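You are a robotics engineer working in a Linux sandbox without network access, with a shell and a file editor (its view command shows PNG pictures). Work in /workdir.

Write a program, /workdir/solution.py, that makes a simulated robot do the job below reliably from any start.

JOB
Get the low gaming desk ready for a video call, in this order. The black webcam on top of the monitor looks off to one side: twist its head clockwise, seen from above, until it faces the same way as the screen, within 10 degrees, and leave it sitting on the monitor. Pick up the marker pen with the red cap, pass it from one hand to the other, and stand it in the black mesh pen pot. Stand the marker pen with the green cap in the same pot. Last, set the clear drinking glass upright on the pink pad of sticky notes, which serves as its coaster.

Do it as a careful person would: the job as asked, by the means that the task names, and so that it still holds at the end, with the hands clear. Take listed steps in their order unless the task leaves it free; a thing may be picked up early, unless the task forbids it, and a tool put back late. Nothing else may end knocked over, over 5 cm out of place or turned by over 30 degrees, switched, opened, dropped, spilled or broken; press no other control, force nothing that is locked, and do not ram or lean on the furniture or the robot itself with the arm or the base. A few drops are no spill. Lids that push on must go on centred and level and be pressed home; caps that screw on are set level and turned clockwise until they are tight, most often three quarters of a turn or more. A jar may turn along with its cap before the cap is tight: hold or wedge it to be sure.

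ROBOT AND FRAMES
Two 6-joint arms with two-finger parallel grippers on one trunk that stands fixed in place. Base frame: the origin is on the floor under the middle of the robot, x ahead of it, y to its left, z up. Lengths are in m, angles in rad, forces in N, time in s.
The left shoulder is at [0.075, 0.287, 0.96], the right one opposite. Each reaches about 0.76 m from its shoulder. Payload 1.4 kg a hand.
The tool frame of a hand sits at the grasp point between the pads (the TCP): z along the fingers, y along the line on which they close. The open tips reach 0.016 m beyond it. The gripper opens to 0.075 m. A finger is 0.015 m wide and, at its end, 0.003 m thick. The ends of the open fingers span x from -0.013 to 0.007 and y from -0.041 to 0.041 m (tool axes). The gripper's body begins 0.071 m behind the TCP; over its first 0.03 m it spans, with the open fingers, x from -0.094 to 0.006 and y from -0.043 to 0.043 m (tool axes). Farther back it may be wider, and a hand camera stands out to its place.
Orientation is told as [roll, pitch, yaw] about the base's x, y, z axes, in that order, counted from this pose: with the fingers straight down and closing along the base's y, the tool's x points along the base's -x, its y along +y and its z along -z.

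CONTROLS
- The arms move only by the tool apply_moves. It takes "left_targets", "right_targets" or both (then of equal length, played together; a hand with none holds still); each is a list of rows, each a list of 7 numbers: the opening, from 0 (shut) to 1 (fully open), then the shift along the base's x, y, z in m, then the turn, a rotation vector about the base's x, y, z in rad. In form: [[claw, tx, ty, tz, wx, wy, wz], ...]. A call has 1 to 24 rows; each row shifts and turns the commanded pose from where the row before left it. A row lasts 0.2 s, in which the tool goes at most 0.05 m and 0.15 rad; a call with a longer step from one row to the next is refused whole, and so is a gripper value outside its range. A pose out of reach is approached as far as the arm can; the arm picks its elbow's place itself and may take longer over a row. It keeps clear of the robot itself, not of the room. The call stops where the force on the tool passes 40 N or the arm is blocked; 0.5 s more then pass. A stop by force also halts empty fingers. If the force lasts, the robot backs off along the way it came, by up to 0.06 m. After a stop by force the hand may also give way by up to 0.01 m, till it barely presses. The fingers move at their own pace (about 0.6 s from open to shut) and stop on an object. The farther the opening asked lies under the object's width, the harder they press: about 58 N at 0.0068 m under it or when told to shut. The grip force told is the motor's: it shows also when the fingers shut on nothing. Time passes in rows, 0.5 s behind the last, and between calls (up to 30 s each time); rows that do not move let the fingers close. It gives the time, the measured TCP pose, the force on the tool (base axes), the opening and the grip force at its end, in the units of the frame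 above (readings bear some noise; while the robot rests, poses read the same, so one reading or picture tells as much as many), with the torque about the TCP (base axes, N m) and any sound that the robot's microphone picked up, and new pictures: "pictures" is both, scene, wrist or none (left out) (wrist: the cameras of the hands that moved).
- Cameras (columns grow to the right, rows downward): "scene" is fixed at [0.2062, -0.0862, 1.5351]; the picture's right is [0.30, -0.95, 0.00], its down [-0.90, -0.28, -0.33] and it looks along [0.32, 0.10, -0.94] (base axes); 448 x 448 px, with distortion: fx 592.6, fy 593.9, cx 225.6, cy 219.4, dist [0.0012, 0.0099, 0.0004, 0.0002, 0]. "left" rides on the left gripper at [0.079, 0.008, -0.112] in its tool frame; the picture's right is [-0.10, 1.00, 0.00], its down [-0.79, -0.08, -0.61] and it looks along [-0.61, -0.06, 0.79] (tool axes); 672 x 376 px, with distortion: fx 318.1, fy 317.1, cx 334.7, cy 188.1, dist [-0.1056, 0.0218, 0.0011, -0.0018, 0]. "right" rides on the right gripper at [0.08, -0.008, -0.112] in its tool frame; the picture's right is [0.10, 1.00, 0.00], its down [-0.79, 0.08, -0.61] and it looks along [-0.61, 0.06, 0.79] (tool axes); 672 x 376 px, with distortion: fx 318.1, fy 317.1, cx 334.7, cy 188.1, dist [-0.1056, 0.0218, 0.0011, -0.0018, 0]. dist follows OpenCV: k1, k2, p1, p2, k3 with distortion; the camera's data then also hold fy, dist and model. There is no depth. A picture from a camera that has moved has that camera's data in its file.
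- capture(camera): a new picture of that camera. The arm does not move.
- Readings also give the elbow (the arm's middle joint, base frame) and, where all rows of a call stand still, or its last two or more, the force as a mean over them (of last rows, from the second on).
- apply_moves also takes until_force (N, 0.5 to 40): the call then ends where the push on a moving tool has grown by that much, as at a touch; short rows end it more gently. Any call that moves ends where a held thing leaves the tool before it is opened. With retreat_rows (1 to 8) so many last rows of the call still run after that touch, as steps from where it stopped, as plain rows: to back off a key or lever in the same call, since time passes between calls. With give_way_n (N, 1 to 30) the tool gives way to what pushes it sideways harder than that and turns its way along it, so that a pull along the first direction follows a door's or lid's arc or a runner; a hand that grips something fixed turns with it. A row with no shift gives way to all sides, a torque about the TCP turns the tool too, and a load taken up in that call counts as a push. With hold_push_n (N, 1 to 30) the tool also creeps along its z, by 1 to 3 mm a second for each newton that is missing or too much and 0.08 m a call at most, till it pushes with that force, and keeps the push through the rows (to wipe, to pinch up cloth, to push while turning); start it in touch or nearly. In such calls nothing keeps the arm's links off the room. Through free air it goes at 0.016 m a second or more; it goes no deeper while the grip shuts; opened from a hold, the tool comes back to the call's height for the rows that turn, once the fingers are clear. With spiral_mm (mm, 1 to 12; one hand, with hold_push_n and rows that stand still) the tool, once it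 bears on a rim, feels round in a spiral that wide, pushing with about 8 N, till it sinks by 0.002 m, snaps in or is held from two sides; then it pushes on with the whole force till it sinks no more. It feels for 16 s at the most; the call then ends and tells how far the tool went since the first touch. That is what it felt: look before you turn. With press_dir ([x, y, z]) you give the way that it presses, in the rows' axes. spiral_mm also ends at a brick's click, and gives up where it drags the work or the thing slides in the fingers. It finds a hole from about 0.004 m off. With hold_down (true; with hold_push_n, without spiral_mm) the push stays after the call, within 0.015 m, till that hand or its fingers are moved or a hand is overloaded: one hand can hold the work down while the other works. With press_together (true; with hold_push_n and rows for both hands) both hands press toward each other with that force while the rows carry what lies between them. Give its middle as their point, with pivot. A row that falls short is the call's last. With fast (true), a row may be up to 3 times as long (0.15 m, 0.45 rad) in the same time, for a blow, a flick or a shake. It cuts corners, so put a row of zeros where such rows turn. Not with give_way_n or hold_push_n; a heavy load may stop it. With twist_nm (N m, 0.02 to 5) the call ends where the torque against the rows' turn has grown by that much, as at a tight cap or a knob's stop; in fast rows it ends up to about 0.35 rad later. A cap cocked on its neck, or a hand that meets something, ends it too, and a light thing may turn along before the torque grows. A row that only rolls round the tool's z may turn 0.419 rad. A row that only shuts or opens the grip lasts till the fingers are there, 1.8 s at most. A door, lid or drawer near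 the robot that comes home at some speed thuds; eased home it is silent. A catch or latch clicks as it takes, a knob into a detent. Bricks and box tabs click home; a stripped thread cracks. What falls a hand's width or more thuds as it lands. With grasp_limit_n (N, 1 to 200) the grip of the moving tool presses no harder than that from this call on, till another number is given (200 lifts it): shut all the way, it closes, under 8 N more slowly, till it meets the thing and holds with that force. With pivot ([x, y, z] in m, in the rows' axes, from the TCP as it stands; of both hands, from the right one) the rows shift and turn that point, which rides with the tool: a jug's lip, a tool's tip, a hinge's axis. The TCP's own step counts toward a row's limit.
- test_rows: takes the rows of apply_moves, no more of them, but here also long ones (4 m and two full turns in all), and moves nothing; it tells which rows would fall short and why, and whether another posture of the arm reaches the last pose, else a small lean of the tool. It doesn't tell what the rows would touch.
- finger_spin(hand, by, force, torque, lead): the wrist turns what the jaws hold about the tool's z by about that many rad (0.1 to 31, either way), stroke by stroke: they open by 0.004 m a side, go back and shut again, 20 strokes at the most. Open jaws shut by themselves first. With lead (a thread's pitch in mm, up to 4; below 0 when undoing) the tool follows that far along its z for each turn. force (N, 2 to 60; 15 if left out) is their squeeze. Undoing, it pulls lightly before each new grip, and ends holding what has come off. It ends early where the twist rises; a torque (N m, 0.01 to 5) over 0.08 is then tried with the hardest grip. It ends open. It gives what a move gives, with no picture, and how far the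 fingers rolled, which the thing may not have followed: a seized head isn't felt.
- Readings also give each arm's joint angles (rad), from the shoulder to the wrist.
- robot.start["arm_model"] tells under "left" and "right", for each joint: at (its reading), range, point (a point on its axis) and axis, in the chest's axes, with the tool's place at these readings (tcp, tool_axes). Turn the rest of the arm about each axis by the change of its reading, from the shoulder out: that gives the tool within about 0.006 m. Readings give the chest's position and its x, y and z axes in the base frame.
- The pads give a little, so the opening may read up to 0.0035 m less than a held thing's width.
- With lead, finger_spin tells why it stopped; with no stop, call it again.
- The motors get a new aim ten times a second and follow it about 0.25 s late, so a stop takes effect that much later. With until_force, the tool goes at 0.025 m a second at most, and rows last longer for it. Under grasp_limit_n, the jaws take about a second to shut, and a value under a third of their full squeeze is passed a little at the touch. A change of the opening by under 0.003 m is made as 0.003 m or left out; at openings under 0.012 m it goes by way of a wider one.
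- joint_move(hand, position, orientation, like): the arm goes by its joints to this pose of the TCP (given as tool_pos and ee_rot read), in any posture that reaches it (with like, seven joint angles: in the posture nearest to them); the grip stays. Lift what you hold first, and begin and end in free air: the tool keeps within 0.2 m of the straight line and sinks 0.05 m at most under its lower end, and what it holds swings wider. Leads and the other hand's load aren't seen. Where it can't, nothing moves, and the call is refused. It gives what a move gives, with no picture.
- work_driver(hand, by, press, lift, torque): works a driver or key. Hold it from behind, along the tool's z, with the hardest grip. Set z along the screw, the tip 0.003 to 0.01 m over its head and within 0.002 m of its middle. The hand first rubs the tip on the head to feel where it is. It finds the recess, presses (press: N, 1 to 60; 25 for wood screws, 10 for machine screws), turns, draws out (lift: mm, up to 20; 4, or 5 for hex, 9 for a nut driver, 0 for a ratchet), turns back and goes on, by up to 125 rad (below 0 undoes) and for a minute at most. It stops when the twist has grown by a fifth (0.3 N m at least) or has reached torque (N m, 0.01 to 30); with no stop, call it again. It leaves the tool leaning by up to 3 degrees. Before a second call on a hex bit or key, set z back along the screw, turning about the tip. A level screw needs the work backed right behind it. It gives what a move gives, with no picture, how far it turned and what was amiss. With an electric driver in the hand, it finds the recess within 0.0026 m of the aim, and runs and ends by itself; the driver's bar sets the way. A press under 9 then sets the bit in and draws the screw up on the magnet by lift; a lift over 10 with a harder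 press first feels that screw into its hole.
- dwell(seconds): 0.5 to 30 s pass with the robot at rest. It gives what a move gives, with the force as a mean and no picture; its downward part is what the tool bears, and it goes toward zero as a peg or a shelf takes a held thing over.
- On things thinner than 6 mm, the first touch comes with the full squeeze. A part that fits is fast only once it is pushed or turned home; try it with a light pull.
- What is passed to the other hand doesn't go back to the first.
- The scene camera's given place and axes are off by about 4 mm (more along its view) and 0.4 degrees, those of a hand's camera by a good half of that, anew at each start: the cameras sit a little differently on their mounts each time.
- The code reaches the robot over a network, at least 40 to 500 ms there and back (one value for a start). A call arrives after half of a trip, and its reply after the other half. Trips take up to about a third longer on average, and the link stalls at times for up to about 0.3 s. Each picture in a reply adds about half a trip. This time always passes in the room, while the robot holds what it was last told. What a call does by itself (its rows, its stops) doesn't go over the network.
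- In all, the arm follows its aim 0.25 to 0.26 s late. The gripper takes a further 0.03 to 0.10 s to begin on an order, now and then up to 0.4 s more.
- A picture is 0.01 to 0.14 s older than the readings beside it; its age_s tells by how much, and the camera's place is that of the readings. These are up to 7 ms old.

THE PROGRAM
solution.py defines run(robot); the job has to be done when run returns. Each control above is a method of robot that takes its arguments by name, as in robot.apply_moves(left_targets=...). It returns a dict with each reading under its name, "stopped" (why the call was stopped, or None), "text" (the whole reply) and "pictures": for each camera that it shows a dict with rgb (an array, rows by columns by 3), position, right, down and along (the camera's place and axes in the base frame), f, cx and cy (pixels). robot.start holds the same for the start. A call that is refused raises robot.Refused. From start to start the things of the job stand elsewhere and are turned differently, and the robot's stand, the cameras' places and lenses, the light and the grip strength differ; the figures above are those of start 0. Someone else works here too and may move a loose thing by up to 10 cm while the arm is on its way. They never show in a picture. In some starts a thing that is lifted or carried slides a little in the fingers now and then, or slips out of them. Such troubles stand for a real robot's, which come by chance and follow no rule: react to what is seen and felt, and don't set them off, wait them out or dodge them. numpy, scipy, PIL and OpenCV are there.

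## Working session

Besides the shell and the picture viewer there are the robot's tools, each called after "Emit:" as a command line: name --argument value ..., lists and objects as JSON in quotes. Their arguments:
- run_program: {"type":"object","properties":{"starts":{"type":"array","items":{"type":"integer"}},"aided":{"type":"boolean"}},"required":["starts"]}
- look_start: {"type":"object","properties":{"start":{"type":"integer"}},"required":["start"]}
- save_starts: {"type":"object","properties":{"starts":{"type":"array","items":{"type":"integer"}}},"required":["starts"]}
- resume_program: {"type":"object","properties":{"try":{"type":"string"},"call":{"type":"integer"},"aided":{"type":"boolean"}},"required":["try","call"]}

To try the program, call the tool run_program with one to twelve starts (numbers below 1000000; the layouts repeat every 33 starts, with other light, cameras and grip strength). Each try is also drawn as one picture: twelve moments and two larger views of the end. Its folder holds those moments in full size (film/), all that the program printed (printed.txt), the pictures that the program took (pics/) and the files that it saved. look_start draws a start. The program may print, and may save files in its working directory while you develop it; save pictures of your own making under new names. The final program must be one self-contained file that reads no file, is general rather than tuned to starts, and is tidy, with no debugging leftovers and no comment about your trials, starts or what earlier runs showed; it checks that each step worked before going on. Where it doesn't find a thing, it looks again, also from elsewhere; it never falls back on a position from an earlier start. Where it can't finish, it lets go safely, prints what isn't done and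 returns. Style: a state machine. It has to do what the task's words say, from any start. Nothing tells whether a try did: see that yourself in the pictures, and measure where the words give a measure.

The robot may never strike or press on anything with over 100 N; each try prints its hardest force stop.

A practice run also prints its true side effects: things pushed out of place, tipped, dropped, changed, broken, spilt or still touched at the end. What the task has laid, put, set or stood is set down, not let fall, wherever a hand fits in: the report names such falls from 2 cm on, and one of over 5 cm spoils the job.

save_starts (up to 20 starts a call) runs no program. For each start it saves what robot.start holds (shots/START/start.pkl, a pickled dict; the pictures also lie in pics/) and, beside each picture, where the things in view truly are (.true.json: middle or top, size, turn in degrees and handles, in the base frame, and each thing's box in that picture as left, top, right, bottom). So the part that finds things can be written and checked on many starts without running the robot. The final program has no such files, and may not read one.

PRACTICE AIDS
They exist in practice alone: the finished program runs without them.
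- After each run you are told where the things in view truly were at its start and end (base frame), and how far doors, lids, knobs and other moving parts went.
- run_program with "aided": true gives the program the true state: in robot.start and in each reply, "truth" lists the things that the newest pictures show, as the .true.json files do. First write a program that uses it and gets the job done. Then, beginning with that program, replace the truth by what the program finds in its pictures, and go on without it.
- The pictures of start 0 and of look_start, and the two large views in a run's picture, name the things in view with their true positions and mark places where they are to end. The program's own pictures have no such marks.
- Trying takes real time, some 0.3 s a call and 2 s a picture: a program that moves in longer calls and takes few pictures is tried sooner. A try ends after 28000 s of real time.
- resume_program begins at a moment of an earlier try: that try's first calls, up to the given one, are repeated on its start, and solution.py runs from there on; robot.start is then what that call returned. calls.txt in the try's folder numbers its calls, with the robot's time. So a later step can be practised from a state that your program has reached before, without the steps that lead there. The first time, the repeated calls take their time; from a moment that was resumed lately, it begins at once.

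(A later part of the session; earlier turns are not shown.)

```bash
cd /workdir/dev; sed -n 1,300p src/d_job.py
```

```text
# ---------------------------------------------------------------- the job

# Poses of the left hand, as TCP and attitude; the right hand's are their mirror image about MIDDLE_Y.
MIDDLE_Y = -0.035
CLEAR_HEIGHT = DESK_GUESS + 0.22      # a hand this high passes over all that is loose on the desk
SURVEY = [((0.37, 0.08, 0.80), (10, 8, 10)), ((0.40, 0.22, 0.80), (-55, 20, 0)), ((0.35, 0.10, 0.66), (-5, -15, 0)),
          ((0.33, 0.06, 0.57), (15, 30, 0)), ((0.34, 0.22, 0.58), (-45, 20, 0)), ((0.33, 0.15, 0.55), (-90, 15, 0)),
          ((0.37, 0.12, 0.60), (-75, 60, 0))]
WALL_LOOKS = [((0.41, 0.17, 0.87), (-10, 45, 0)), ((0.42, 0.14, 0.93), (-15, 55, 0)), ((0.42, 0.22, 0.93), (5, 55, 0))]
PARKED = (0.35, 0.25, 0.86), (-10, 10, 0)
DESK_LOOKS = [(0, -5, 0.24), (-45, 15, 0.19), (-90, 15, 0.17)]      # yaw, tilt and distance from the thing
WATCH = (-90, 35, 0.28)     # the same, for the left hand while the right one works

WEBCAM_LEAN = 0.05      # the webcam sits on the monitor leaning back by this much
GLASS_OPENING, GLASS_WEIGHT = 0.016, 3.2

# Each step: what it does, its first state, and the colour of its pen.
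STEPS = [('survey the desk', 'survey', None),
         ('turn the webcam', 'find_webcam', None),
         ('pass the red pen over and stand it in the pot', 'find_pen', red),
         ('stand the green pen in the pot', 'find_pen', green),
         ('set the glass on the pad', 'find_glass', None),
         ('take the hands clear', 'withdraw', None)]
TRIES = 6


def around(place, reach):
    return place[0] - reach, place[0] + reach, place[1] - reach, place[1] + reach


def pen_in_hand(holds, pose):
    """Pens in the base frame, from holds: the pen's middle in tool axes, and its cap's angle from z toward x."""
    angle = holds[..., 3]
    axis = np.stack([np.sin(angle), 0 * angle, np.cos(angle)], -1)
    return np.concatenate([pose[0] + holds[..., :3] @ pose[1].T, axis @ pose[1].T], -1)


def hold_of(pen, pose):
    middle, axis = (pen[:3] - pose[0]) @ pose[1], pen[3:] @ pose[1]
    return np.array([middle[0], 0.0, middle[2], np.arctan2(axis[0], axis[2])])


class Job:
    """The states of the job: each does its part, checks it and tells the state to go on with."""

    def __init__(self, robot):
        self.robot, self.reply = robot, robot.start
        self.left, self.right = Hand('left', self), Hand('right', self)
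        self.steps, self.tries, self.holder = list(STEPS), 0, None
        self.first_state, self.colour = STEPS[0][1:]

    def next_step(self):
        del self.steps[0]
        if not self.steps:
            print('The job is done.')
            return None
        self.first_state, self.colour = self.steps[0][1:]
        self.tries = 0
        return self.first_state

    def again(self, state):
        """Goes back to an earlier state, unless the step has been tried too often."""
        self.tries += 1
        return state if self.tries <= TRIES else 'give_up'

    # ------------------------------------------------------------ getting about and looking

    def other(self, hand):
        return self.right if hand is self.left else self.left

    def mirrored(self, hand, tcp, angles):
        if hand is self.left:
            return np.array(tcp), attitude(*angles)
        return np.array([tcp[0], 2 * MIDDLE_Y - tcp[1], tcp[2]]), attitude(-angles[0], angles[1], -angles[2])

    def aside(self, hand):
        side = 1 if hand is self.left else -1
        return np.array([0.35, 0.29 * side, 0.66]), attitude(-30 * side, 20)

    def way_to(self, hand, goal):
        """Poses that lead to a goal over the things on the desk and round the robot's chest."""
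        (tcp, axes), clear, way = hand.pose(), CLEAR_HEIGHT, []
        if tcp[2] < clear:
            way.append((np.r_[tcp[:2], clear], axes))
        if (tcp[2] > 0.72) != (goal[0][2] > 0.72):
            way.append(self.aside(hand))
        if goal[0][2] < clear:
            way.append((np.r_[goal[0][:2], clear], goal[1]))
        return *way, goal

    def travel(self, hand, goal):
        hand.move(*self.way_to(hand, goal))

    def make_way(self, hand):
        """Takes a hand from over the middle of the desk."""
        tcp = hand.pose()[0]
        if abs(tcp[1]) < 0.24 or tcp[2] < CLEAR_HEIGHT:
            self.travel(hand, self.aside(hand))

    def look_at(self, hand, point, yaw, tilt, distance):
        """A picture of a point of the desk, from as near to the given side, tilt and distance as the arm gets."""
        yaw, target = yaw if hand is self.left else -yaw, np.r_[point[:2], self.level + 0.1]
        shifts = grid(np.arange(-0.1, 0.11, 0.02), [0.0], np.arange(0, 0.2, 0.02))
        for shift in shifts[np.argsort(norm(shifts), kind='stable')]:
            tcp = target - attitude(yaw, tilt) @ [-0.025, 0, distance] + shift
            sight = target - tcp
            pose = tcp, attitude(yaw, np.degrees(np.arctan2(sight @ heading(np.radians(yaw)), -sight[2]) - 0.025 / distance))
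            front = np.max(hand_balls(*pose, FULL_OPENING) @ [1, 0, 0, 1])
            if front < self.screen[0] - 0.03 and hand.can_follow(*self.way_to(hand, pose)):
                hand.opening = FULL_OPENING
                self.travel(hand, pose)
                break
        return hand.look()

    def seek(self, name, hand, point, find, sure):
        """Looks at a point, and then all over the desk, till `find` is sure of a thing; also tells the pictures."""
        views, row = [], np.mean(self.area[:2]) - 0.02
        for looker, place in ((hand, point), (self.right, (row, MIDDLE_Y - 0.13)), (self.left, (row, MIDDLE_Y + 0.13))):
            self.make_way(self.other(looker))
            for look in DESK_LOOKS:
                views.append(self.look_at(looker, place, *look))
                if len(views) > 1:
                    thing, rating = find(views[-3:])
                    note('seek', name, thing[:3] * 1000, thing[3:] * 57.3, round(rating, 2))  #dbg
                    if rating > sure:
                        return thing, views[-3:]
        raise Trouble(f'the {name} was not found')

    def holds(self, hand):
        """Whether the jaws are shut on something as wide as this step's pen, or as the glass's wall."""
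        low, high = (0.012, 0.023) if self.colour else (0.003, 0.009)
        return hand.opening == 0 and low < hand.width < high

    def check_held(self, hand):
        if not self.holds(hand):
            raise Trouble(f'the {"pen" if self.colour else "glass"} is not in the {hand.name} hand')

    def pot_in(self, views):
        return find_vessel(rate_pot, views, self.area, self.level + POT_HEIGHT, apart=self.glass)

    # ------------------------------------------------------------ survey

    def survey(self):
        self.calibration, views = Calibration([self.left.arm, self.right.arm]), []
        self.left.move((np.array([0.34, 0.26, 0.95]), attitude(0)))
        for hand in (self.right, self.left):
            hand.opening = FULL_OPENING
            for place in WALL_LOOKS:
                hand.move(self.mirrored(hand, *place))
                mount = camera_mount(hand.picture())
                if mount is not None:
                    hand.arm.mount = mount
                    break
            hand.opening = 0.003
            for place in SURVEY:
                hand.move(backed(self.mirrored(hand, *place), 0, 0.01 * self.tries))
                views.append(hand.picture())
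                self.calibration.add(views[-1])
            self.travel(hand, self.mirrored(hand, *PARKED))
        if self.calibration.solve(20, 0.1) > 0.002:
            raise Trouble('the pictures of the survey do not agree')
        self.screen, self.screen_yaw = self.calibration.screen()
        self.area = np.repeat(self.screen[:2], 2) + [-0.29, -0.06, -0.36, 0.25]
        views = [view for index, view in enumerate(views) if index % len(SURVEY) in (2, 4, 5)]
        self.pad, pad_rating = find_pad(views, self.area, DESK_GUESS, 0.008)
        rim = self.pad[2] - PAD_HEIGHT + POT_HEIGHT
        self.pot, pot_rating = find_vessel(rate_pot, views, self.area, [rim - 0.003, rim + 0.003], 0.003)
        if pad_rating < 0.4 or pot_rating < 0.4:
            raise Trouble('the pad and the pot were not found')
        self.level = self.pot[2] - POT_HEIGHT
        self.glass = find_vessel(rate_glass, views, self.area, self.level + GLASS_HEIGHT, apart=self.pot)[0]
        self.pens = {colour: find_pen(views, self.area, self.level, colour)[0] for colour in (red, green)}
        note('survey', self.screen * 1000, self.pad[:3] * 1000, round(pad_rating, 2), self.pot * 1000, round(pot_rating, 2), self.glass * 1000, *[p[:3] * 1000 for p in self.pens.values()])  #dbg
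        return self.next_step()

    # ------------------------------------------------------------ webcam

    def fit_head(self, views, seeds):
        up = unit(UP + WEBCAM_LEAN * heading(self.screen_yaw))
        head = search(lambda guesses: rate(rate_head, views, guesses, up), seeds, [0.003] * 3 + [0.1], 8)[0]
        head[3] = (head[3] - self.screen_yaw + np.pi / 2) % np.pi - np.pi / 2 + self.screen_yaw
        note('head', head[:3] * 1000, np.degrees(head[3] - self.screen_yaw).round(1), [round(float(rate_head(v, head[None], up)[0]), 2) for v in views])  #dbg
        return head, best_rating(rate_head, views, head, up)

    def find_webcam(self):
        """Finds the webcam on the monitor's top, and so also checks which way it faces."""
        left, face, views = self.left, self.screen[0], []
        left.opening = FULL_OPENING
        seeds = grid([face + 0.01, face + 0.022], np.arange(-0.15, 0.22, 0.004), np.arange(0.71, 0.77, 0.004),
                     np.radians([-30, 0, 30, 60]))
        for y, z, yaw in ((0.14, 0.85, -25), (0.03, 0.85, 0), (0.09, 0.86, -10), (-0.02, 0.85, -5)):
            self.travel(left, (np.array([max(face - 0.09, 0.41), y, z + 0.005 * self.tries]), attitude(yaw, 32)))
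            views.append(left.look())
            if len(views) > 1:
                self.head, rating = self.fit_head(views, seeds)
                if rating > 0.52:
                    self.mark('head')  #dbg
                    return 'twist_webcam' if abs(self.head[3] - self.screen_yaw) > np.radians(5) else self.next_step()
        raise Trouble('the webcam was not found')

    def head_grip(self, yaw, tilt, lean, sink=0.0):
        """The hand's pose on the webcam's head when that has this yaw; tilt and lean in degrees."""
        leaning = turn(np.radians(lean) * np.cross(UP, heading(self.screen_yaw)))
        return self.head[:3] + (0.004 - sink) * UP - 0.002 * heading(yaw), leaning @ attitude(np.degrees(yaw) - 90, tilt)

    def twist_webcam(self):
        """Turns the head while pressing it down a little, which keeps its clip seated on the monitor."""
        left = self.left
        for hold in ((40, 2), (44, 0), (46, -3), (47, -6)):
            if left.reaches(*self.head_grip(self.screen_yaw, *hold)):
                break
        pose = self.head_grip(self.head[3], *hold)
        left.opening = 0.065
        left.move(backed(pose, 0.06, 0.04))
        left.look()
        left.move(backed(pose, 0.05), pace=CALM)
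        left.look()
        self.head = self.fit_head(self.calibration.views[-4:], self.head[None])[0]
        pose = self.head_grip(self.head[3], *hold)
        left.creep(pose, 0.05, 2)
        left.settle(pose)
        left.grip(0, 12)
        self.mark('hgrip', 'left', pose)  #dbg
        if abs(left.width - HEAD_DEPTH) < 0.008:
            end = self.screen_yaw - np.copysign(np.radians(2), self.head[3] - self.screen_yaw)
            left.move(*[self.head_grip(yaw, *hold, sink=0.005) for yaw in np.linspace(self.head[3], end, 10)],
                      pace=SLOW, free=False)
            pose = self.head_grip(end, *hold)
        self.leave_webcam(pose)
        return self.again('find_webcam')

    def leave_webcam(self, pose):
        self.left.grip(FULL_OPENING)
        self.left.move(backed(pose, 0.02, 0.045), backed(pose, 0.04, 0.09), pace=SLOW)

    # ------------------------------------------------------------ pens

    def other_pen(self):
        return self.pens[green if self.colour is red else red]

    def find_pen(self):
        def find(views):
            return find_pen(views, self.area, self.level, self.colour)

        self.pens[self.colour], views = self.seek('pen', self.left, self.pens[self.colour], find, 0.75)
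        if self.colour is red:
            pen, rating = find_pen(views, self.area, self.level, green)
            if rating > 0.6:
                self.pens[green] = pen
        return 'pick_pen'

    def pen_grip(self):
        """The left hand's pose on the pen, and its opening: narrow and off to one side where a pen lies next to it."""
        pen, other = self.pens[self.colour], self.other_pen()
        axes = attitude(np.degrees(np.arctan2(pen[4], pen[3])), 25)
        tcp = pen[:3] - 0.005 * pen[3:] + 0.007 * UP
        tcp[2] = max(tcp[2], self.level + 0.019)
        if gap(pen_balls(pen), pen_balls(other)) > 0.015:
            return (tcp, axes), 0.034
        return (tcp + 0.002 * np.sign((pen[:3] - other[:3]) @ axes[:, 1]) * axes[:, 1], axes), 0.024

    def pick_pen(self):
        left, colour, views = self.left, self.colour, []
        self.make_way(self.right)
        pose, left.opening = self.pen_grip()
        self.travel(left, backed(pose, 0.12))
        for distance in (0.07, 0.035):
            left.move(backed(pose, distance), pace=SLOW)
            views.append(left.look())
            self.pens[colour] = fit_pen(views, self.pens[colour], colour, [0.002, 0.002, 0, 0.02, 0.02, 0])[0]
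            note('near', self.pens[colour] * 1000, rate(rate_pen, views[-1:], self.pens[colour], colour).round(2).tolist())  #dbg
            if rate(rate_pen, views[-1:], self.pens[colour], colour)[0] < 0.5:
                raise Trouble('the pen is not where it was seen')
            pose = self.pen_grip()[0]
        left.settle(backed(pose, 0.03), 0.0006)
        left.creep(pose, 0.03, 3)
        self.mark('at', 'left', pose)  #dbg
        left.grip(0, 30)
        self.holder, self.hold, self.taken_at = left, hold_of(self.pens[colour], left.pose()), pose
        left.move(backed(pose, 0, 0.04), pace=SLOW)
        self.mark('up', 'left')  #dbg
        self.check_held(left)
        return 'pass_pen'

    def fit_hold(self, views):
        """Finds how the pen now sits in the hand that holds it, from pictures taken since that hand last moved."""
        pose = self.holder.pose()
        slides, twists = grid(np.arange(-0.03, 0.031, 0.005), np.arange(-0.6, 0.61, 0.1)).T
        angles = self.hold[3] + twists
        along = np.c_[np.sin(angles), 0 * angles, np.cos(angles)]
        slides = slides + self.hold[:3] @ [np.sin(self.hold[3]), 0, np.cos(self.hold[3])]
        seeds = np.c_[slides[:, None] * along + [0, 0, 0.003], angles]
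        hold, rating = search(lambda holds: rate(rate_pen, views, pen_in_hand(holds, pose), self.colour),
                              np.r_[seeds, self.hold[None]], [0.003, 0.002, 0.003, 0.05])
        note('hold', self.hold * [1e3, 1e3, 1e3, 57.3], '->', hold * [1e3, 1e3, 1e3, 57.3], [round(float(rate_pen(v, pen_in_hand(hold[None], pose), self.colour)[0]), 2) for v in views])  #dbg
        if rating < 0.35:
            raise Trouble('the pen was not seen in the hand')
        self.hold = hold
```

```bash
cd /workdir/dev; sed -n 300,600p src/d_job.py; cat harness.py
```

```text
        self.hold = hold

    def taking_pose(self):
        """The right hand's pose on the raised end of the pen that the left hand holds."""
        pose = self.left.pose()
        pen = pen_in_hand(self.hold, pose)
        axis = pen[3:] * np.sign(pen[5])
        along = max(PEN_LENGTH / 2 - 0.02, (pose[0] - pen[:3]) @ axis + 0.04)
        return pen[:3] + along * axis, attitude(np.degrees(np.arctan2(-axis[1], -axis[0])), np.degrees(np.arccos(axis[2])) + 15)

    def pass_pen(self):
        left, right = self.left, self.right
        tilt = 135 + np.degrees(self.hold[3]) % 180 - 180
        left.move((np.array([max(self.screen[0] - 0.17, 0.345), 0.02, self.level + 0.235]), attitude(-90, tilt)), pace=CALM)
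        self.check_held(left)
        views, pose = [left.look()], self.taking_pose()
        right.opening = 0.04
        self.travel(right, (pose[0] + [-0.03, -0.09, 0.03], attitude(52, 32)))
        views.append(right.look())
        right.move(backed(pose, 0.07, 0.02))
        views.append(right.look())
        self.fit_hold(views)
        pose = self.taking_pose()
        right.creep(pose, 0.05, 2)
        right.settle(pose, 0.0015, 2)
        self.mark('take', 'right', pose)  #dbg
        right.grip(0, 30)
        self.check_held(right)
        self.holder, self.hold = right, hold_of(pen_in_hand(self.hold, left.pose()), right.pose())
        left.grip(0.05)
        left.move(backed(left.pose(), 0.05), pace=CALM)
        self.mark('taken', 'right')  #dbg
        self.check_held(right)
        return 'stand_pen'

    def standing_pose(self, yaw, lean, ahead, aside):
        """The right hand's pose, and the pen's, with the pen's foot on the pot's floor and its top leaning back."""
        forward = heading(np.radians(yaw))
        axes = attitude(yaw, lean + (np.degrees(self.hold[3]) + 90) % 180 - 90)
        pen = pen_in_hand(self.hold * [1, 0, 1, 1], (np.zeros(3), axes))
        foot = self.pot + ahead * forward + aside * np.cross(UP, forward) - (POT_DEPTH - 0.002) * UP
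        tcp = foot + PEN_LENGTH / 2 * np.sign(pen[5]) * pen[3:] - pen[:3]
        return (tcp, axes), np.r_[tcp + pen[:3], pen[3:]]

    def way_into_pot(self, yaw, lean, ahead, aside):
        """The hand's and the pen's poses on the way down: upright over the pot, and leaning ever more within it."""
        for height, share in ((0.145, 0), (0.1, 0), (0.07, 0.3), (0.035, 0.7), (0.012, 1), (0.0, 1)):
            pose, pen = self.standing_pose(yaw, share * lean, ahead - height * np.tan(np.radians(lean)), aside)
            yield backed(pose, 0, height), pen + np.r_[height * UP, 0, 0, 0]

    def plan_standing(self):
        """The way to stand the pen that leaves the most room, and leans it away from the glass and the pad."""
        things = np.r_[vessel_balls(self.pot), vessel_balls(self.glass), pen_balls(self.other_pen())]

        def room(pose, pen):
            return gap(np.r_[pen_balls(pen), hand_balls(*pose, 0.028)], things)

        def merit(way, places):
            top = self.pot[:2] - 0.06 * heading(np.radians(way[0]))[:2]
            return min(0.008, *(room(*place) for place in places)) + 1e-4 * way[1] \
                + 0.04 * min(norm(top - self.pad[:2]), norm(top - self.glass[:2]))

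        ways = grid(np.arange(-30, 61, 15), [11, 17], np.arange(-0.012, 0.021, 0.004), np.arange(-0.024, 0.025, 0.003))
        ways = sorted(ways, key=lambda way: -merit(way, [self.standing_pose(*way)]))[:400]
        for way in sorted(ways, key=lambda way: -merit(way, self.way_into_pot(*way))):
            poses = [pose for pose, _ in self.way_into_pot(*way)]
            if self.right.can_follow(*poses):
                note('way', way * [1, 1, 1e3, 1e3], 'room', [round(1e3 * room(*p), 1).item() for p in self.way_into_pot(*way)])  #dbg
                return poses
        raise Trouble('the pot is out of reach')

    def stand_pen(self):
        left, right = self.left, self.right
        self.look_at(left, self.pot + [0, 0.03, 0], *WATCH)
        right.move(self.plan_standing()[0], pace=CALM)
        self.check_held(right)
        views = [left.look(), right.look()]
        self.fit_hold(views)
        pot, rating = self.pot_in(views[:1])
        note('pot', pot * 1000, round(rating, 2))  #dbg
        if rating < 0.3:
            raise Trouble('the pot was not seen')
        if norm(pot - self.pot) > 0.01:
            self.pot = pot
            return self.again('stand_pen')
        poses = self.plan_standing()
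        right.move(*poses[:2], pace=CALM)
        right.settle(poses[1], 0.0015)
        for index, pose in enumerate(poses[2:]):
            right.move(pose, pace=CALM, free=index == 0)
        self.mark('in', 'right', pose)  #dbg
        right.grip(0.028)
        self.holder = None
        right.move(backed(pose, 0.012, 0.03), poses[0], pace=CALM)
        return 'check_pen'

    def check_pen(self):
        views = [self.look_at(self.left, self.pot + [0, 0.03, 0], *WATCH)]
        for look in ((0, 5, 0.17), (-50, 25, 0.17), (-90, 30, 0.17)):
            views.append(self.look_at(self.right, self.pot, *look))
            pot, rating = self.pot_in(views)
            pen, pen_rating = find_potted_pen(views, pot, self.colour)
            note('check', pot * 1000, round(rating, 2), pen * 1000, round(pen_rating, 2), round(cap_rating(views, pen, self.colour), 2))  #dbg
            self.mark('checked', 'right')  #dbg
            if rating > 0.3 and pen_rating > 0.4 and cap_rating(views, pen, self.colour) > 0.5:
                self.pot, self.pens[self.colour] = pot, pen
                return self.next_step()
        return self.again('find_pen')

    # ------------------------------------------------------------ glass

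    def find_glass(self):
        """Finds the glass and the pad, and so also checks whether the one stands on the other."""
        hand = self.left if self.glass[1] > MIDDLE_Y else self.right
        self.glass = self.seek('glass', hand, self.glass, lambda views: find_glass(views, self.area, self.level, self.pot), 0.4)[0]
        self.pad = self.seek('pad', self.right, self.pad, lambda views: find_pad(views, self.area, self.level), 0.5)[0]
        self.mark('gfound', 'right')  #dbg
        if norm(self.glass - self.place_on_pad()) < 0.009:
            return self.next_step()
        return 'pick_glass'

    def place_on_pad(self):
        return np.r_[self.pad[:2], self.level + PAD_HEIGHT + GLASS_HEIGHT]

    def glass_grip(self, hand, rim, yaw, tilt, depth):
        """The pose that pinches the glass's wall on the hand's own side, the TCP so deep under the rim."""
        side, forward = 1 if hand is self.left else -1, heading(np.radians(yaw))
        return (rim[:3] + side * (GLASS_RADIUS - 0.0015) * np.cross(UP, forward) - 0.004 * forward - depth * UP,
                turn(-side * GLASS_TAPER * forward) @ attitude(yaw, tilt))

    def glass_grips(self, hand, rim, ways):
        """Those of the ways to pinch the glass at a place that a hand reaches, the best first."""
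        things = np.vstack([vessel_balls(self.pot), *map(pen_balls, self.pens.values())])
        rooms = np.array([gap(hand_balls(*self.glass_grip(hand, rim, *way), GLASS_OPENING), things) for way in ways])
        merits = np.minimum(rooms, 0.015) - 5e-5 * np.abs(ways[:, 0]) - 1e-4 * np.abs(ways[:, 1] - 30) + 2 * ways[:, 2]
        return (ways[index] for index in np.argsort(-merits)
                if rooms[index] > 0 and hand.reaches(*self.glass_grip(hand, rim, *ways[index]), 0.012))

    def carry_poses(self, hand, start, taking, goal, setting):
        """The poses of a carry, from taking the glass to setting it down: over the pens, unless it is a short one."""
        first, last = self.glass_grip(hand, start, *taking), self.glass_grip(hand, goal, *setting)
        top = max(self.level + 0.24 * (norm(goal - start) > 0.07), first[0][2] + 0.02, last[0][2] + 0.02)
        return first, (np.r_[first[0][:2], top], first[1]), (np.r_[last[0][:2], top], last[1]), last

    def plan_carry(self, hand, start, goal):
        """The ways in which a hand takes the glass at one place and sets it at another; None if it can't."""
        yaws = np.arange(-45, 46, 15)
        for taking in self.glass_grips(hand, start, grid(yaws, np.arange(10, 41, 5), [0.007, 0.001])):
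            pose = self.glass_grip(hand, start, *taking)
            if hand.can_follow(*self.way_to(hand, backed(pose, 0.04, 0.06)), backed(pose, 0.04), pose, margin=0.012):
                for setting in self.glass_grips(hand, goal, grid(yaws, taking[1:2], taking[2:])):
                    poses = self.carry_poses(hand, start, taking, goal, setting)
                    if hand.can_follow(backed(pose, 0, 0.12), *poses, margin=0.012):
                        return hand, taking, goal, setting
        return None

    def plan_glass(self):
        """Straight to the pad where a hand reaches both places, else first to a free place nearer the right hand."""
        on_pad = self.place_on_pad()
        plan = self.plan_carry(self.right, self.glass + [0.002, 0.002, 0], on_pad) or self.plan_carry(self.left, self.glass, on_pad)
        if not plan:
            y = max(self.pot[1] + 0.092, self.glass[1] - 0.15)
            nearest = min(self.glass[0], self.pot[0], self.pad[0]) - 0.005
            for x in np.linspace(self.glass[0], max(nearest, self.glass[0] - 0.015), 3):
                place = np.array([x, y, self.level + GLASS_HEIGHT])
                if self.plan_carry(self.right, place + [0.004, 0.004, 0], on_pad):
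                    break
            if norm(self.glass - place) > 0.004 and y < self.glass[1] + 0.004:
                plan = self.plan_carry(self.left, self.glass, place)
        plan = plan or self.plan_carry(self.right, self.glass, on_pad)
        if not plan:
            raise Trouble('the glass cannot be brought to the pad')
        return plan

    def pick_glass(self):
        self.make_way(self.left)
        self.make_way(self.right)
        hand, self.taking, self.goal, self.setting = self.plan_glass()
        note('plan', hand.name, self.taking, self.goal * 1000, self.setting)  #dbg
        pose = self.glass_grip(hand, self.glass, *self.taking)
        hand.opening = GLASS_OPENING
        self.travel(hand, backed(pose, 0.04, 0.06))
        hand.move(backed(pose, 0.04), pace=CALM)
        view = hand.look()
        glass, rating = find_vessel(rate_glass, [view], around(self.glass, 0.012), self.glass[2])
        note('near', glass * 1000, round(rating, 2))  #dbg
        if rating < 0.3:
            raise Trouble('the glass is not where it was seen')
        self.glass = glass
        pose = self.glass_grip(hand, self.glass, *self.taking)
        hand.creep(pose, 0.04, 3)
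        hand.settle(pose, 0.0015, 2)
        self.mark('gat', hand.name, pose)  #dbg
        hand.grip(0, 30)
        self.mark('ggrip', hand.name, pose)  #dbg
        self.check_held(hand)
        self.holder, self.taken_at = hand, pose
        hand.load_at = (self.glass - GLASS_HEIGHT / 2 * UP - pose[0]) @ pose[1]
        hand.move(backed(pose, 0, 0.002), pace=SLOW, free=False, load=GLASS_WEIGHT)
        hand.move(backed(pose, 0, 0.02), pace=SLOW)
        self.mark('gup', hand.name, backed(pose, 0, 0.02))  #dbg
        self.check_held(hand)
        return 'set_glass'

    def set_glass(self):
        hand = self.holder
        (top, _), *way, pose = self.carry_poses(hand, self.glass, self.taking, self.goal, self.setting)[1:]
        tcp, axes = hand.pose()
        hand.move((np.r_[tcp[:2], top[2]], axes), *way, backed(pose, 0, 0.02), pace=CALM)
        self.mark('ghover', hand.name, backed(pose, 0, 0.02))  #dbg
        self.check_held(hand)
        hand.settle(backed(pose, 0, 0.012), 0.0015)
        self.mark('glow', hand.name, backed(pose, 0, 0.012))  #dbg
        self.set_down(hand, pose)
        self.glass = self.goal
        return self.again('find_glass')

    def set_down(self, hand, pose):
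        """Lowers what a hand holds till the desk bears it, and lets go."""
        hand.move(pose, pace=SLOW, free=False)
        self.mark('gdown', hand.name, pose)  #dbg
        hand.move(backed(pose, 0, -0.002), pace=SLOW, free=False, load=0.0)
        self.mark('grest', hand.name, pose)  #dbg
        hand.grip(hand.width + 0.011)
        self.holder = None
        hand.move(backed(pose, 0.015, 0.03), backed(pose, 0.02, 0.08), pace=CALM)
        self.mark('gout', hand.name)  #dbg

    # ------------------------------------------------------------ trouble, and ending

    def free_hands(self):
        """Draws back each hand that holds nothing."""
        if self.holder and not self.holds(self.holder):
            self.holder = None
        if self.first_state == 'find_webcam' and self.left.pose()[0][0] > self.screen[0] - 0.05:
            self.leave_webcam(self.left.pose())
        for hand in (self.right, self.left):
            if hand is not self.holder:
                hand.load = 0.0
                hand.grip(hand.width + 0.011)
                self.make_way(hand)

    def recover(self):
        """Goes on with the thing that is still held; else looks how the step stands."""
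        last_holder = self.holder
        self.free_hands()
        if not self.holder:
            return 'check_pen' if self.colour and last_holder is self.right else self.first_state
        if not self.colour:
            return 'set_glass'
        tcp, axes = self.holder.pose()
        self.holder.move((np.r_[tcp[:2], self.level + 0.26], axes), pace=CALM)
        return 'pass_pen' if self.holder is self.left else 'stand_pen'

    def withdraw(self):
        self.free_hands()
        return self.next_step()

    def give_up(self):
        print('Not done:', '; '.join(step[0] for step in self.steps))
        self.free_hands()
        if self.holder:
            pose = self.taken_at
            self.holder.move(*self.way_to(self.holder, backed(pose, 0, 0.02)), pace=CALM)
            self.set_down(self.holder, pose)
            self.free_hands()
        return None


def run(robot):
    job = Job(robot)
    state = job.first_state
    while state:
        note('==', state, 'call', len(LOG))  #dbg
        try:
            state = getattr(job, state)()
        except (Trouble, robot.Refused) as trouble:
            print(f'{state}: {trouble}')
            note('TROUBLE', trouble); job.mark('trouble', 'left'); job.mark('trouble', 'right'); job.mark('trouble', 'left', None, 'scene')  #dbg
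            state = None if state == 'give_up' else job.again('recover')


# ================================================================ development harness
import pickle, traceback, time
np.set_printoptions(precision=1, suppress=True, linewidth=170)
LOG = []
NOTES = []
def note(*a):
    NOTES.append(' '.join(str(x) for x in a))
class Spy:
    def __init__(s, robot):
        s._r = robot; s.start = robot.start; s.Refused = robot.Refused; s.tag = ''
        LOG.append(('start', 'start', {}, robot.start))
    def __getattr__(s, name):
        f = getattr(s._r, name)
        def call(**kw):
            r = f(**kw); LOG.append((s.tag, name, kw, r)); return r
        return call
def truth():
    th = {}
    for _, _, _, r in LOG:
        pens = []
        for t in r.get('truth', None) or []:
            if t['name'] == 'marker pen': pens.append(t)
            else: th[t['name']] = t
        if len(pens) == 2: th['pens'] = pens
    return th
main = run
def run(robot):
    spy = Spy(robot)
    try:
        main(spy)
    except Exception:
        print(traceback.format_exc()[-700:])
    finally:
        pickle.dump(LOG, open('log.pkl', 'wb')); open('notes.txt', 'w').write('\n'.join(NOTES) + '\n')
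```

```bash
cd /workdir; for r in 019_start17 019_start21 019_start4 019_start20; do echo $r; ls runs/$r/pics | wc -l; ls -la --time-style=full-iso runs/$r | head -12; tail -2 runs/$r/calls.txt; cat runs/$r/printed.txt; done; cat /sys/fs/cgroup/memory.max /sys/fs/cgroup/memory.peak /sys/fs/cgroup/memory.events 2>/dev/null; dmesg 2>/dev/null | tail; df -h /workdir; du -sh runs
```

```text
019_start17
116
total 1200
drwxr-xr-x  4 agent agent    4096 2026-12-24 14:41:04.680193647 +0000 .
drwxr-xr-x 58 agent agent    4096 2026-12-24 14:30:52.560167829 +0000 ..
-rw-r--r--  1 agent agent    3537 1970-01-01 00:00:00.000000000 +0000 calls.txt
drwxr-xr-x  2 agent agent    4096 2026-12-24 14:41:03.712193606 +0000 film
-rw-r--r--  1 agent agent 1132660 1970-01-01 00:00:00.000000000 +0000 film.png
drwxr-xr-x  2 agent agent    4096 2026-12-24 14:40:19.130631278 +0000 pics
-rw-r--r--  1 agent agent       0 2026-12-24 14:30:13.312853654 +0000 printed.txt
-rw-r--r--  1 agent agent   70760 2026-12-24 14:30:12.775222179 +0000 solution.py
163 323.6 s apply_moves
164 323.7 s capture
019_start21
132
total 1320
drwxr-xr-x  4 agent agent    4096 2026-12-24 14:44:55.464203381 +0000 .
drwxr-xr-x 58 agent agent    4096 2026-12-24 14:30:52.560167829 +0000 ..
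-rw-r--r--  1 agent agent    4242 1970-01-01 00:00:00.000000000 +0000 calls.txt
drwxr-xr-x  2 agent agent    4096 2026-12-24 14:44:54.784203352 +0000 film
-rw-r--r--  1 agent agent 1246228 1970-01-01 00:00:00.000000000 +0000 film.png
drwxr-xr-x  2 agent agent    4096 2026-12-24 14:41:46.572998232 +0000 pics
-rw-r--r--  1 agent agent     136 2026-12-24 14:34:17.028176453 +0000 printed.txt
-rw-r--r--  1 agent agent   70760 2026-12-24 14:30:05.138765427 +0000 solution.py
194 366.9 s apply_moves
195 367.0 s capture
find_webcam: the left hand was stopped (stopped in row 14 (left hand): the arm was blocked; the commanded pose is now the measured one)
019_start4
166
total 63572
drwxr-xr-x  4 agent agent     4096 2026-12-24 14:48:42.424212954 +0000 .
drwxr-xr-x 58 agent agent     4096 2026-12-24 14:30:52.560167829 +0000 ..
-rw-r--r--  1 agent agent     5211 1970-01-01 00:00:00.000000000 +0000 calls.txt
drwxr-xr-x  2 agent agent     4096 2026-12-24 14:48:42.368212952 +0000 film
-rw-r--r--  1 agent agent  1190381 1970-01-01 00:00:00.000000000 +0000 film.png
-rw-r--r--  1 agent agent 63794963 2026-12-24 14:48:15.940211837 +0000 log.pkl
-rw-r--r--  1 agent agent     5203 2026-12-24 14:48:15.947179314 +0000 notes.txt
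drwxr-xr-x  2 agent agent     4096 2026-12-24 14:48:12.708211701 +0000 pics
-rw-r--r--  1 agent agent       17 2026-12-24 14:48:15.888211835 +0000 printed.txt
-rw-r--r--  1 agent agent    70760 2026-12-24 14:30:52.565402000 +0000 solution.py
238 485.4 s apply_moves
239 486.9 s apply_moves
The job is done.
019_start20
166
total 63736
drwxr-xr-x  4 agent agent     4096 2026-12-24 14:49:48.616215746 +0000 .
drwxr-xr-x 58 agent agent     4096 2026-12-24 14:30:52.560167829 +0000 ..
-rw-r--r--  1 agent agent     5479 1970-01-01 00:00:00.000000000 +0000 calls.txt
drwxr-xr-x  2 agent agent     4096 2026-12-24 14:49:48.584215744 +0000 film
-rw-r--r--  1 agent agent  1304537 1970-01-01 00:00:00.000000000 +0000 film.png
-rw-r--r--  1 agent agent 63847206 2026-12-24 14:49:09.096214079 +0000 log.pkl
-rw-r--r--  1 agent agent     5154 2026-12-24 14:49:09.104029635 +0000 notes.txt
drwxr-xr-x  2 agent agent     4096 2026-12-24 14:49:06.420170155 +0000 pics
-rw-r--r--  1 agent agent       17 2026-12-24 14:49:09.037578417 +0000 printed.txt
-rw-r--r--  1 agent agent    70760 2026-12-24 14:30:11.822025588 +0000 solution.py
249 557.3 s apply_moves
250 558.8 s apply_moves
The job is done.
Filesystem      Size  Used Avail Use% Mounted on
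/dev/vda        252G  5.3G   76G   7% /
3.5G	runs
```

```bash
cd /workdir/dev; cat lib.py; cat off2.py | head -40; ls
```

```text
import sys,glob,pickle,time,os
for f in sorted(glob.glob('/workdir/dev/src/[a-c]_*.py')): exec(compile(open(f).read(),f,'exec'))
np.set_printoptions(precision=1,suppress=True,linewidth=170)
def truths(log):
    th={}
    for _,r in log:
        for t in r.get('truth',[]) or []:
            n=t['name']
            if n=='marker pen': continue
            th.setdefault(n,t)
    return th
def load005(d,use=None):
    log=pickle.load(open(d+'/log.pkl','rb')); st=log[0][1]
    arms={h:Arm(h,st) for h in('left','right')}; V={}
    for tag,r in log[1:]:
        for c in r.get('pictures',{}):
            if c!='scene':
                V[tag]=View(arms[c],r)
                if tag in('web_far','calR'):
                    m=camera_mount(V[tag]); arms[c].mount=m if m is not None else np.zeros(3)
    cal=Calibration(list(arms.values()))
    for tag,v in V.items():
        v.update()
        cal.add(v)
    gap=cal.solve(20,0.1)
    for v in V.values(): v.update()
    return V,arms,cal,truths(log),gap
def loadrun(d,skip=()):
    log=pickle.load(open(d+'/log.pkl','rb')); st=log[0][3]
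    arms={h:Arm(h,st) for h in('left','right')}; V={}; last=st; th={}
    for tag,name,kw,r in log:
        for t in r.get('truth') or []: th.setdefault(t['name'],t)
        if name=='capture':
            c=kw['camera']; V[tag]=View(arms[c],{**last,**r})
            if tag[1]=='0':
                m=camera_mount(V[tag]); 
                if m is None: print('no mount',tag)
                else: arms[c].mount=m
                V[tag].update()
        elif 'left_width' in r: last=r
    return V,arms,th
def evaluate(V,th):
    G=np.array(th['tumbler']['centre']);P=np.array(th['pen pot']['centre'])+[0,0,0.049];W=np.array(th['webcam head']['centre']);N=np.array(th['sticky notes']['centre'])+[0,0,.005]
    low=[v for t,v in V.items() if t[1] in'356']; high=[v for t,v in V.items() if t[1] in'01']
    f,s=search(lambda q:rate(rate_head,high,q,unit([0.05,0,1])),grid(*[W[i]+np.arange(-.016,.017,.004) for i in range(3)],[0.7]),[.003]*3+[.1],2)
    o=['head',(f[:3]-W)*1000,np.degrees(f[3]).round(1),round(s,2)]
    f,s=search(lambda q:rate(rate_pot,low,q),grid(*[P[i]+np.arange(-.018,.019,.003) for i in range(3)]),[.002]*3,2); o+=['pot',(f-P)*1000,round(s,2)]
    f,s=climb(lambda q:rate(rate_pad,low,q),np.r_[N,0],[.008]*3+[.1],20); o+=['pad',(f[:3]-N)*1000,round(s,2)]
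    c=G+[-.012,0,.055]; f,s=climb(lambda q:rate(rate_pen,low,q,red),np.r_[c,-np.pi/2,0],[.005]*3+[.05,.03],20); o+=['pen',(f[:3]-c)*1000,np.degrees(f[3:]),round(s,2)]
    print('   ',*o)
def replay(d,tags=None):
    """calibrated views of a run: list of (index, tag, view, reply, truth)"""
    import fnmatch
    if not d.startswith('/'): d=glob.glob('/workdir/runs/'+d)[0]
    log=pickle.load(open(d+'/log.pkl','rb')); st=log[0][3]
    arms={h:Arm(h,st) for h in('left','right')}; cal=Calibration(list(arms.values())); last=st; out=[]; got=set()
    for i,(tag,name,kw,r) in enumerate(log):
        if name=='capture' and kw['camera']!='scene':
            c=kw['camera']; v=View(arms[c],{**last,**r})
            if c not in got and v.width>0.07:
                m=camera_mount(v)
                if m is not None: arms[c].mount=m; got.add(c)
                continue
            if len(cal.views)<14 or tags is None or any(fnmatch.fnmatch(tag,t) for t in tags):
                cal.add(v); out.append((i,tag,v,last,r.get('truth')))
                if len(cal.views)==14: cal.solve(20,0.1)
        elif 'left_width' in r: last=r
    cal.solve(8,0.012)
    for o in out: o[2].update()
    return out,arms,cal
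def draw(im,view,pts,col=(0,255,255),sc=1,off=(0,0)):
    for p in view.project(np.asarray(pts)): cv2.circle(im,tuple(np.round((p-off+0.5)*sc-0.5).astype(int).tolist()),1,col,-1)
exec(open('lib.py').read()); exec(open('src/d_job.py').read())
import json
def note(*a): N.append(a)
def body(arm,q):
    tcp,R,P,_=arm.chain(q); pts=np.linspace(P[2],P[3],30)
    d=np.min(np.hypot(np.maximum(pts[:,0]-0.1585,0),np.maximum(np.maximum(0.82-pts[:,2],pts[:,2]-0.863),0)))-0.0495
    c=tcp+R@[.08,0,-.112]
    return min(d, c[0]-0.175 if 0.76<c[2]<0.92 else 1)
class Fake:
    def __init__(s,st): s.start=st; s.n=0
    def test_rows(s,**kw):
        (k,rows),=kw.items(); h=getattr(s.job,k[:-8]); a=Arm(h.name,s.start); a.low[2]=0; q=h.command; p,R=a.chain(q)[:2]; s.n+=1
        for r in rows:
            for _ in range(3):
                p=p+np.array(r[1:4])/3; R=turn(np.array(r[4:])/3)@R; q,e=a.solve(p,R,q)
                if e>0.002 or body(a,q)<0: return {'text':'would fall short'}
        return {'text':'ok'}
def put(j,h,pose):
    q=h.arm.solve(*pose,h.arm.rest)[0]; j.reply=dict(j.reply); j.reply[h.name+'_joint angles']=np.insert(q,2,0).tolist(); h.command=q
def layouts():
    L={}
    for s in range(33):
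        th={}
        for f in glob.glob(f'/workdir/shots/{s}/pics/*.true.json'):
            for t in json.load(open(f))['things']: th.setdefault(t['name'],t['centre'])
        if all(k in th for k in('tumbler','pen pot','sticky notes')): L.setdefault(tuple(th['tumbler'][:2]+th['pen pot'][:2]),(s,th))
    return sorted(L.values(),key=lambda v:v[1]['tumbler'])
def make(s,th,rng,k=1):
    f=Fake(pickle.load(open(f'/workdir/shots/{s}/start.pkl','rb'))); j=f.job=Job(f)
    for h in(j.left,j.right):
        e=rng.standard_normal(9)*Calibration.ARM_SPREAD*k; h.arm.offsets,h.arm.shift=e[:6],e[6:]; put(j,h,j.aside(h))
    j.level=0.308; j.glass=np.r_[th['tumbler'][:2],0.4]; j.pot=np.r_[th['pen pot'][:2],0.406]; j.pad=np.r_[th['sticky notes'][:2],0.318,0]; j.screen=np.array([j.glass[0]+0.19,0,0.5])
    j.pens={red:np.r_[j.pot+[-0.012,0,-0.03],-0.45,0,0.89],green:np.r_[j.pot+[-0.008,0.018,-0.03],-0.42,0.05,0.9]}
    return j
if __name__=='__main__':
  rng=np.random.default_rng(1)
  for s,th in layouts():
    for rep in range(4 if th['tumbler'][0]>0.4 else 1):
        N=[]; j=make(s,th,rng,0.7); o=[s,th['tumbler'][:2]]; t=time.time()
        try:
a.png
b.png
ba.pkl
ba.py
ba2.py
ba3.py
baS.pkl
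base.py
build.sh
dbg.py
e1.py
e2.py
ed.py
f.py
fing.py
g010.pkl
harness.py
kin.py
kp.py
lag.py
lag2.py
lib.py
m.py
mont.py
off.py
off2.py
r4.py
r5.py
r6.py
r7.py
r8.py
reach1.py
reach2.py
reach3.py
scene0.png
scene1.png
scene2.png
src
src_014
summ.py
t1.py
t10.py
t2.py
t3.py
t4.py
t5.py
t6.py
t7.py
t8.py
t9.py
v.py
v005.pkl
v007.pkl
w.py
why.py
x1.py
x2.py
x3.py
x4.py
x5.py
```

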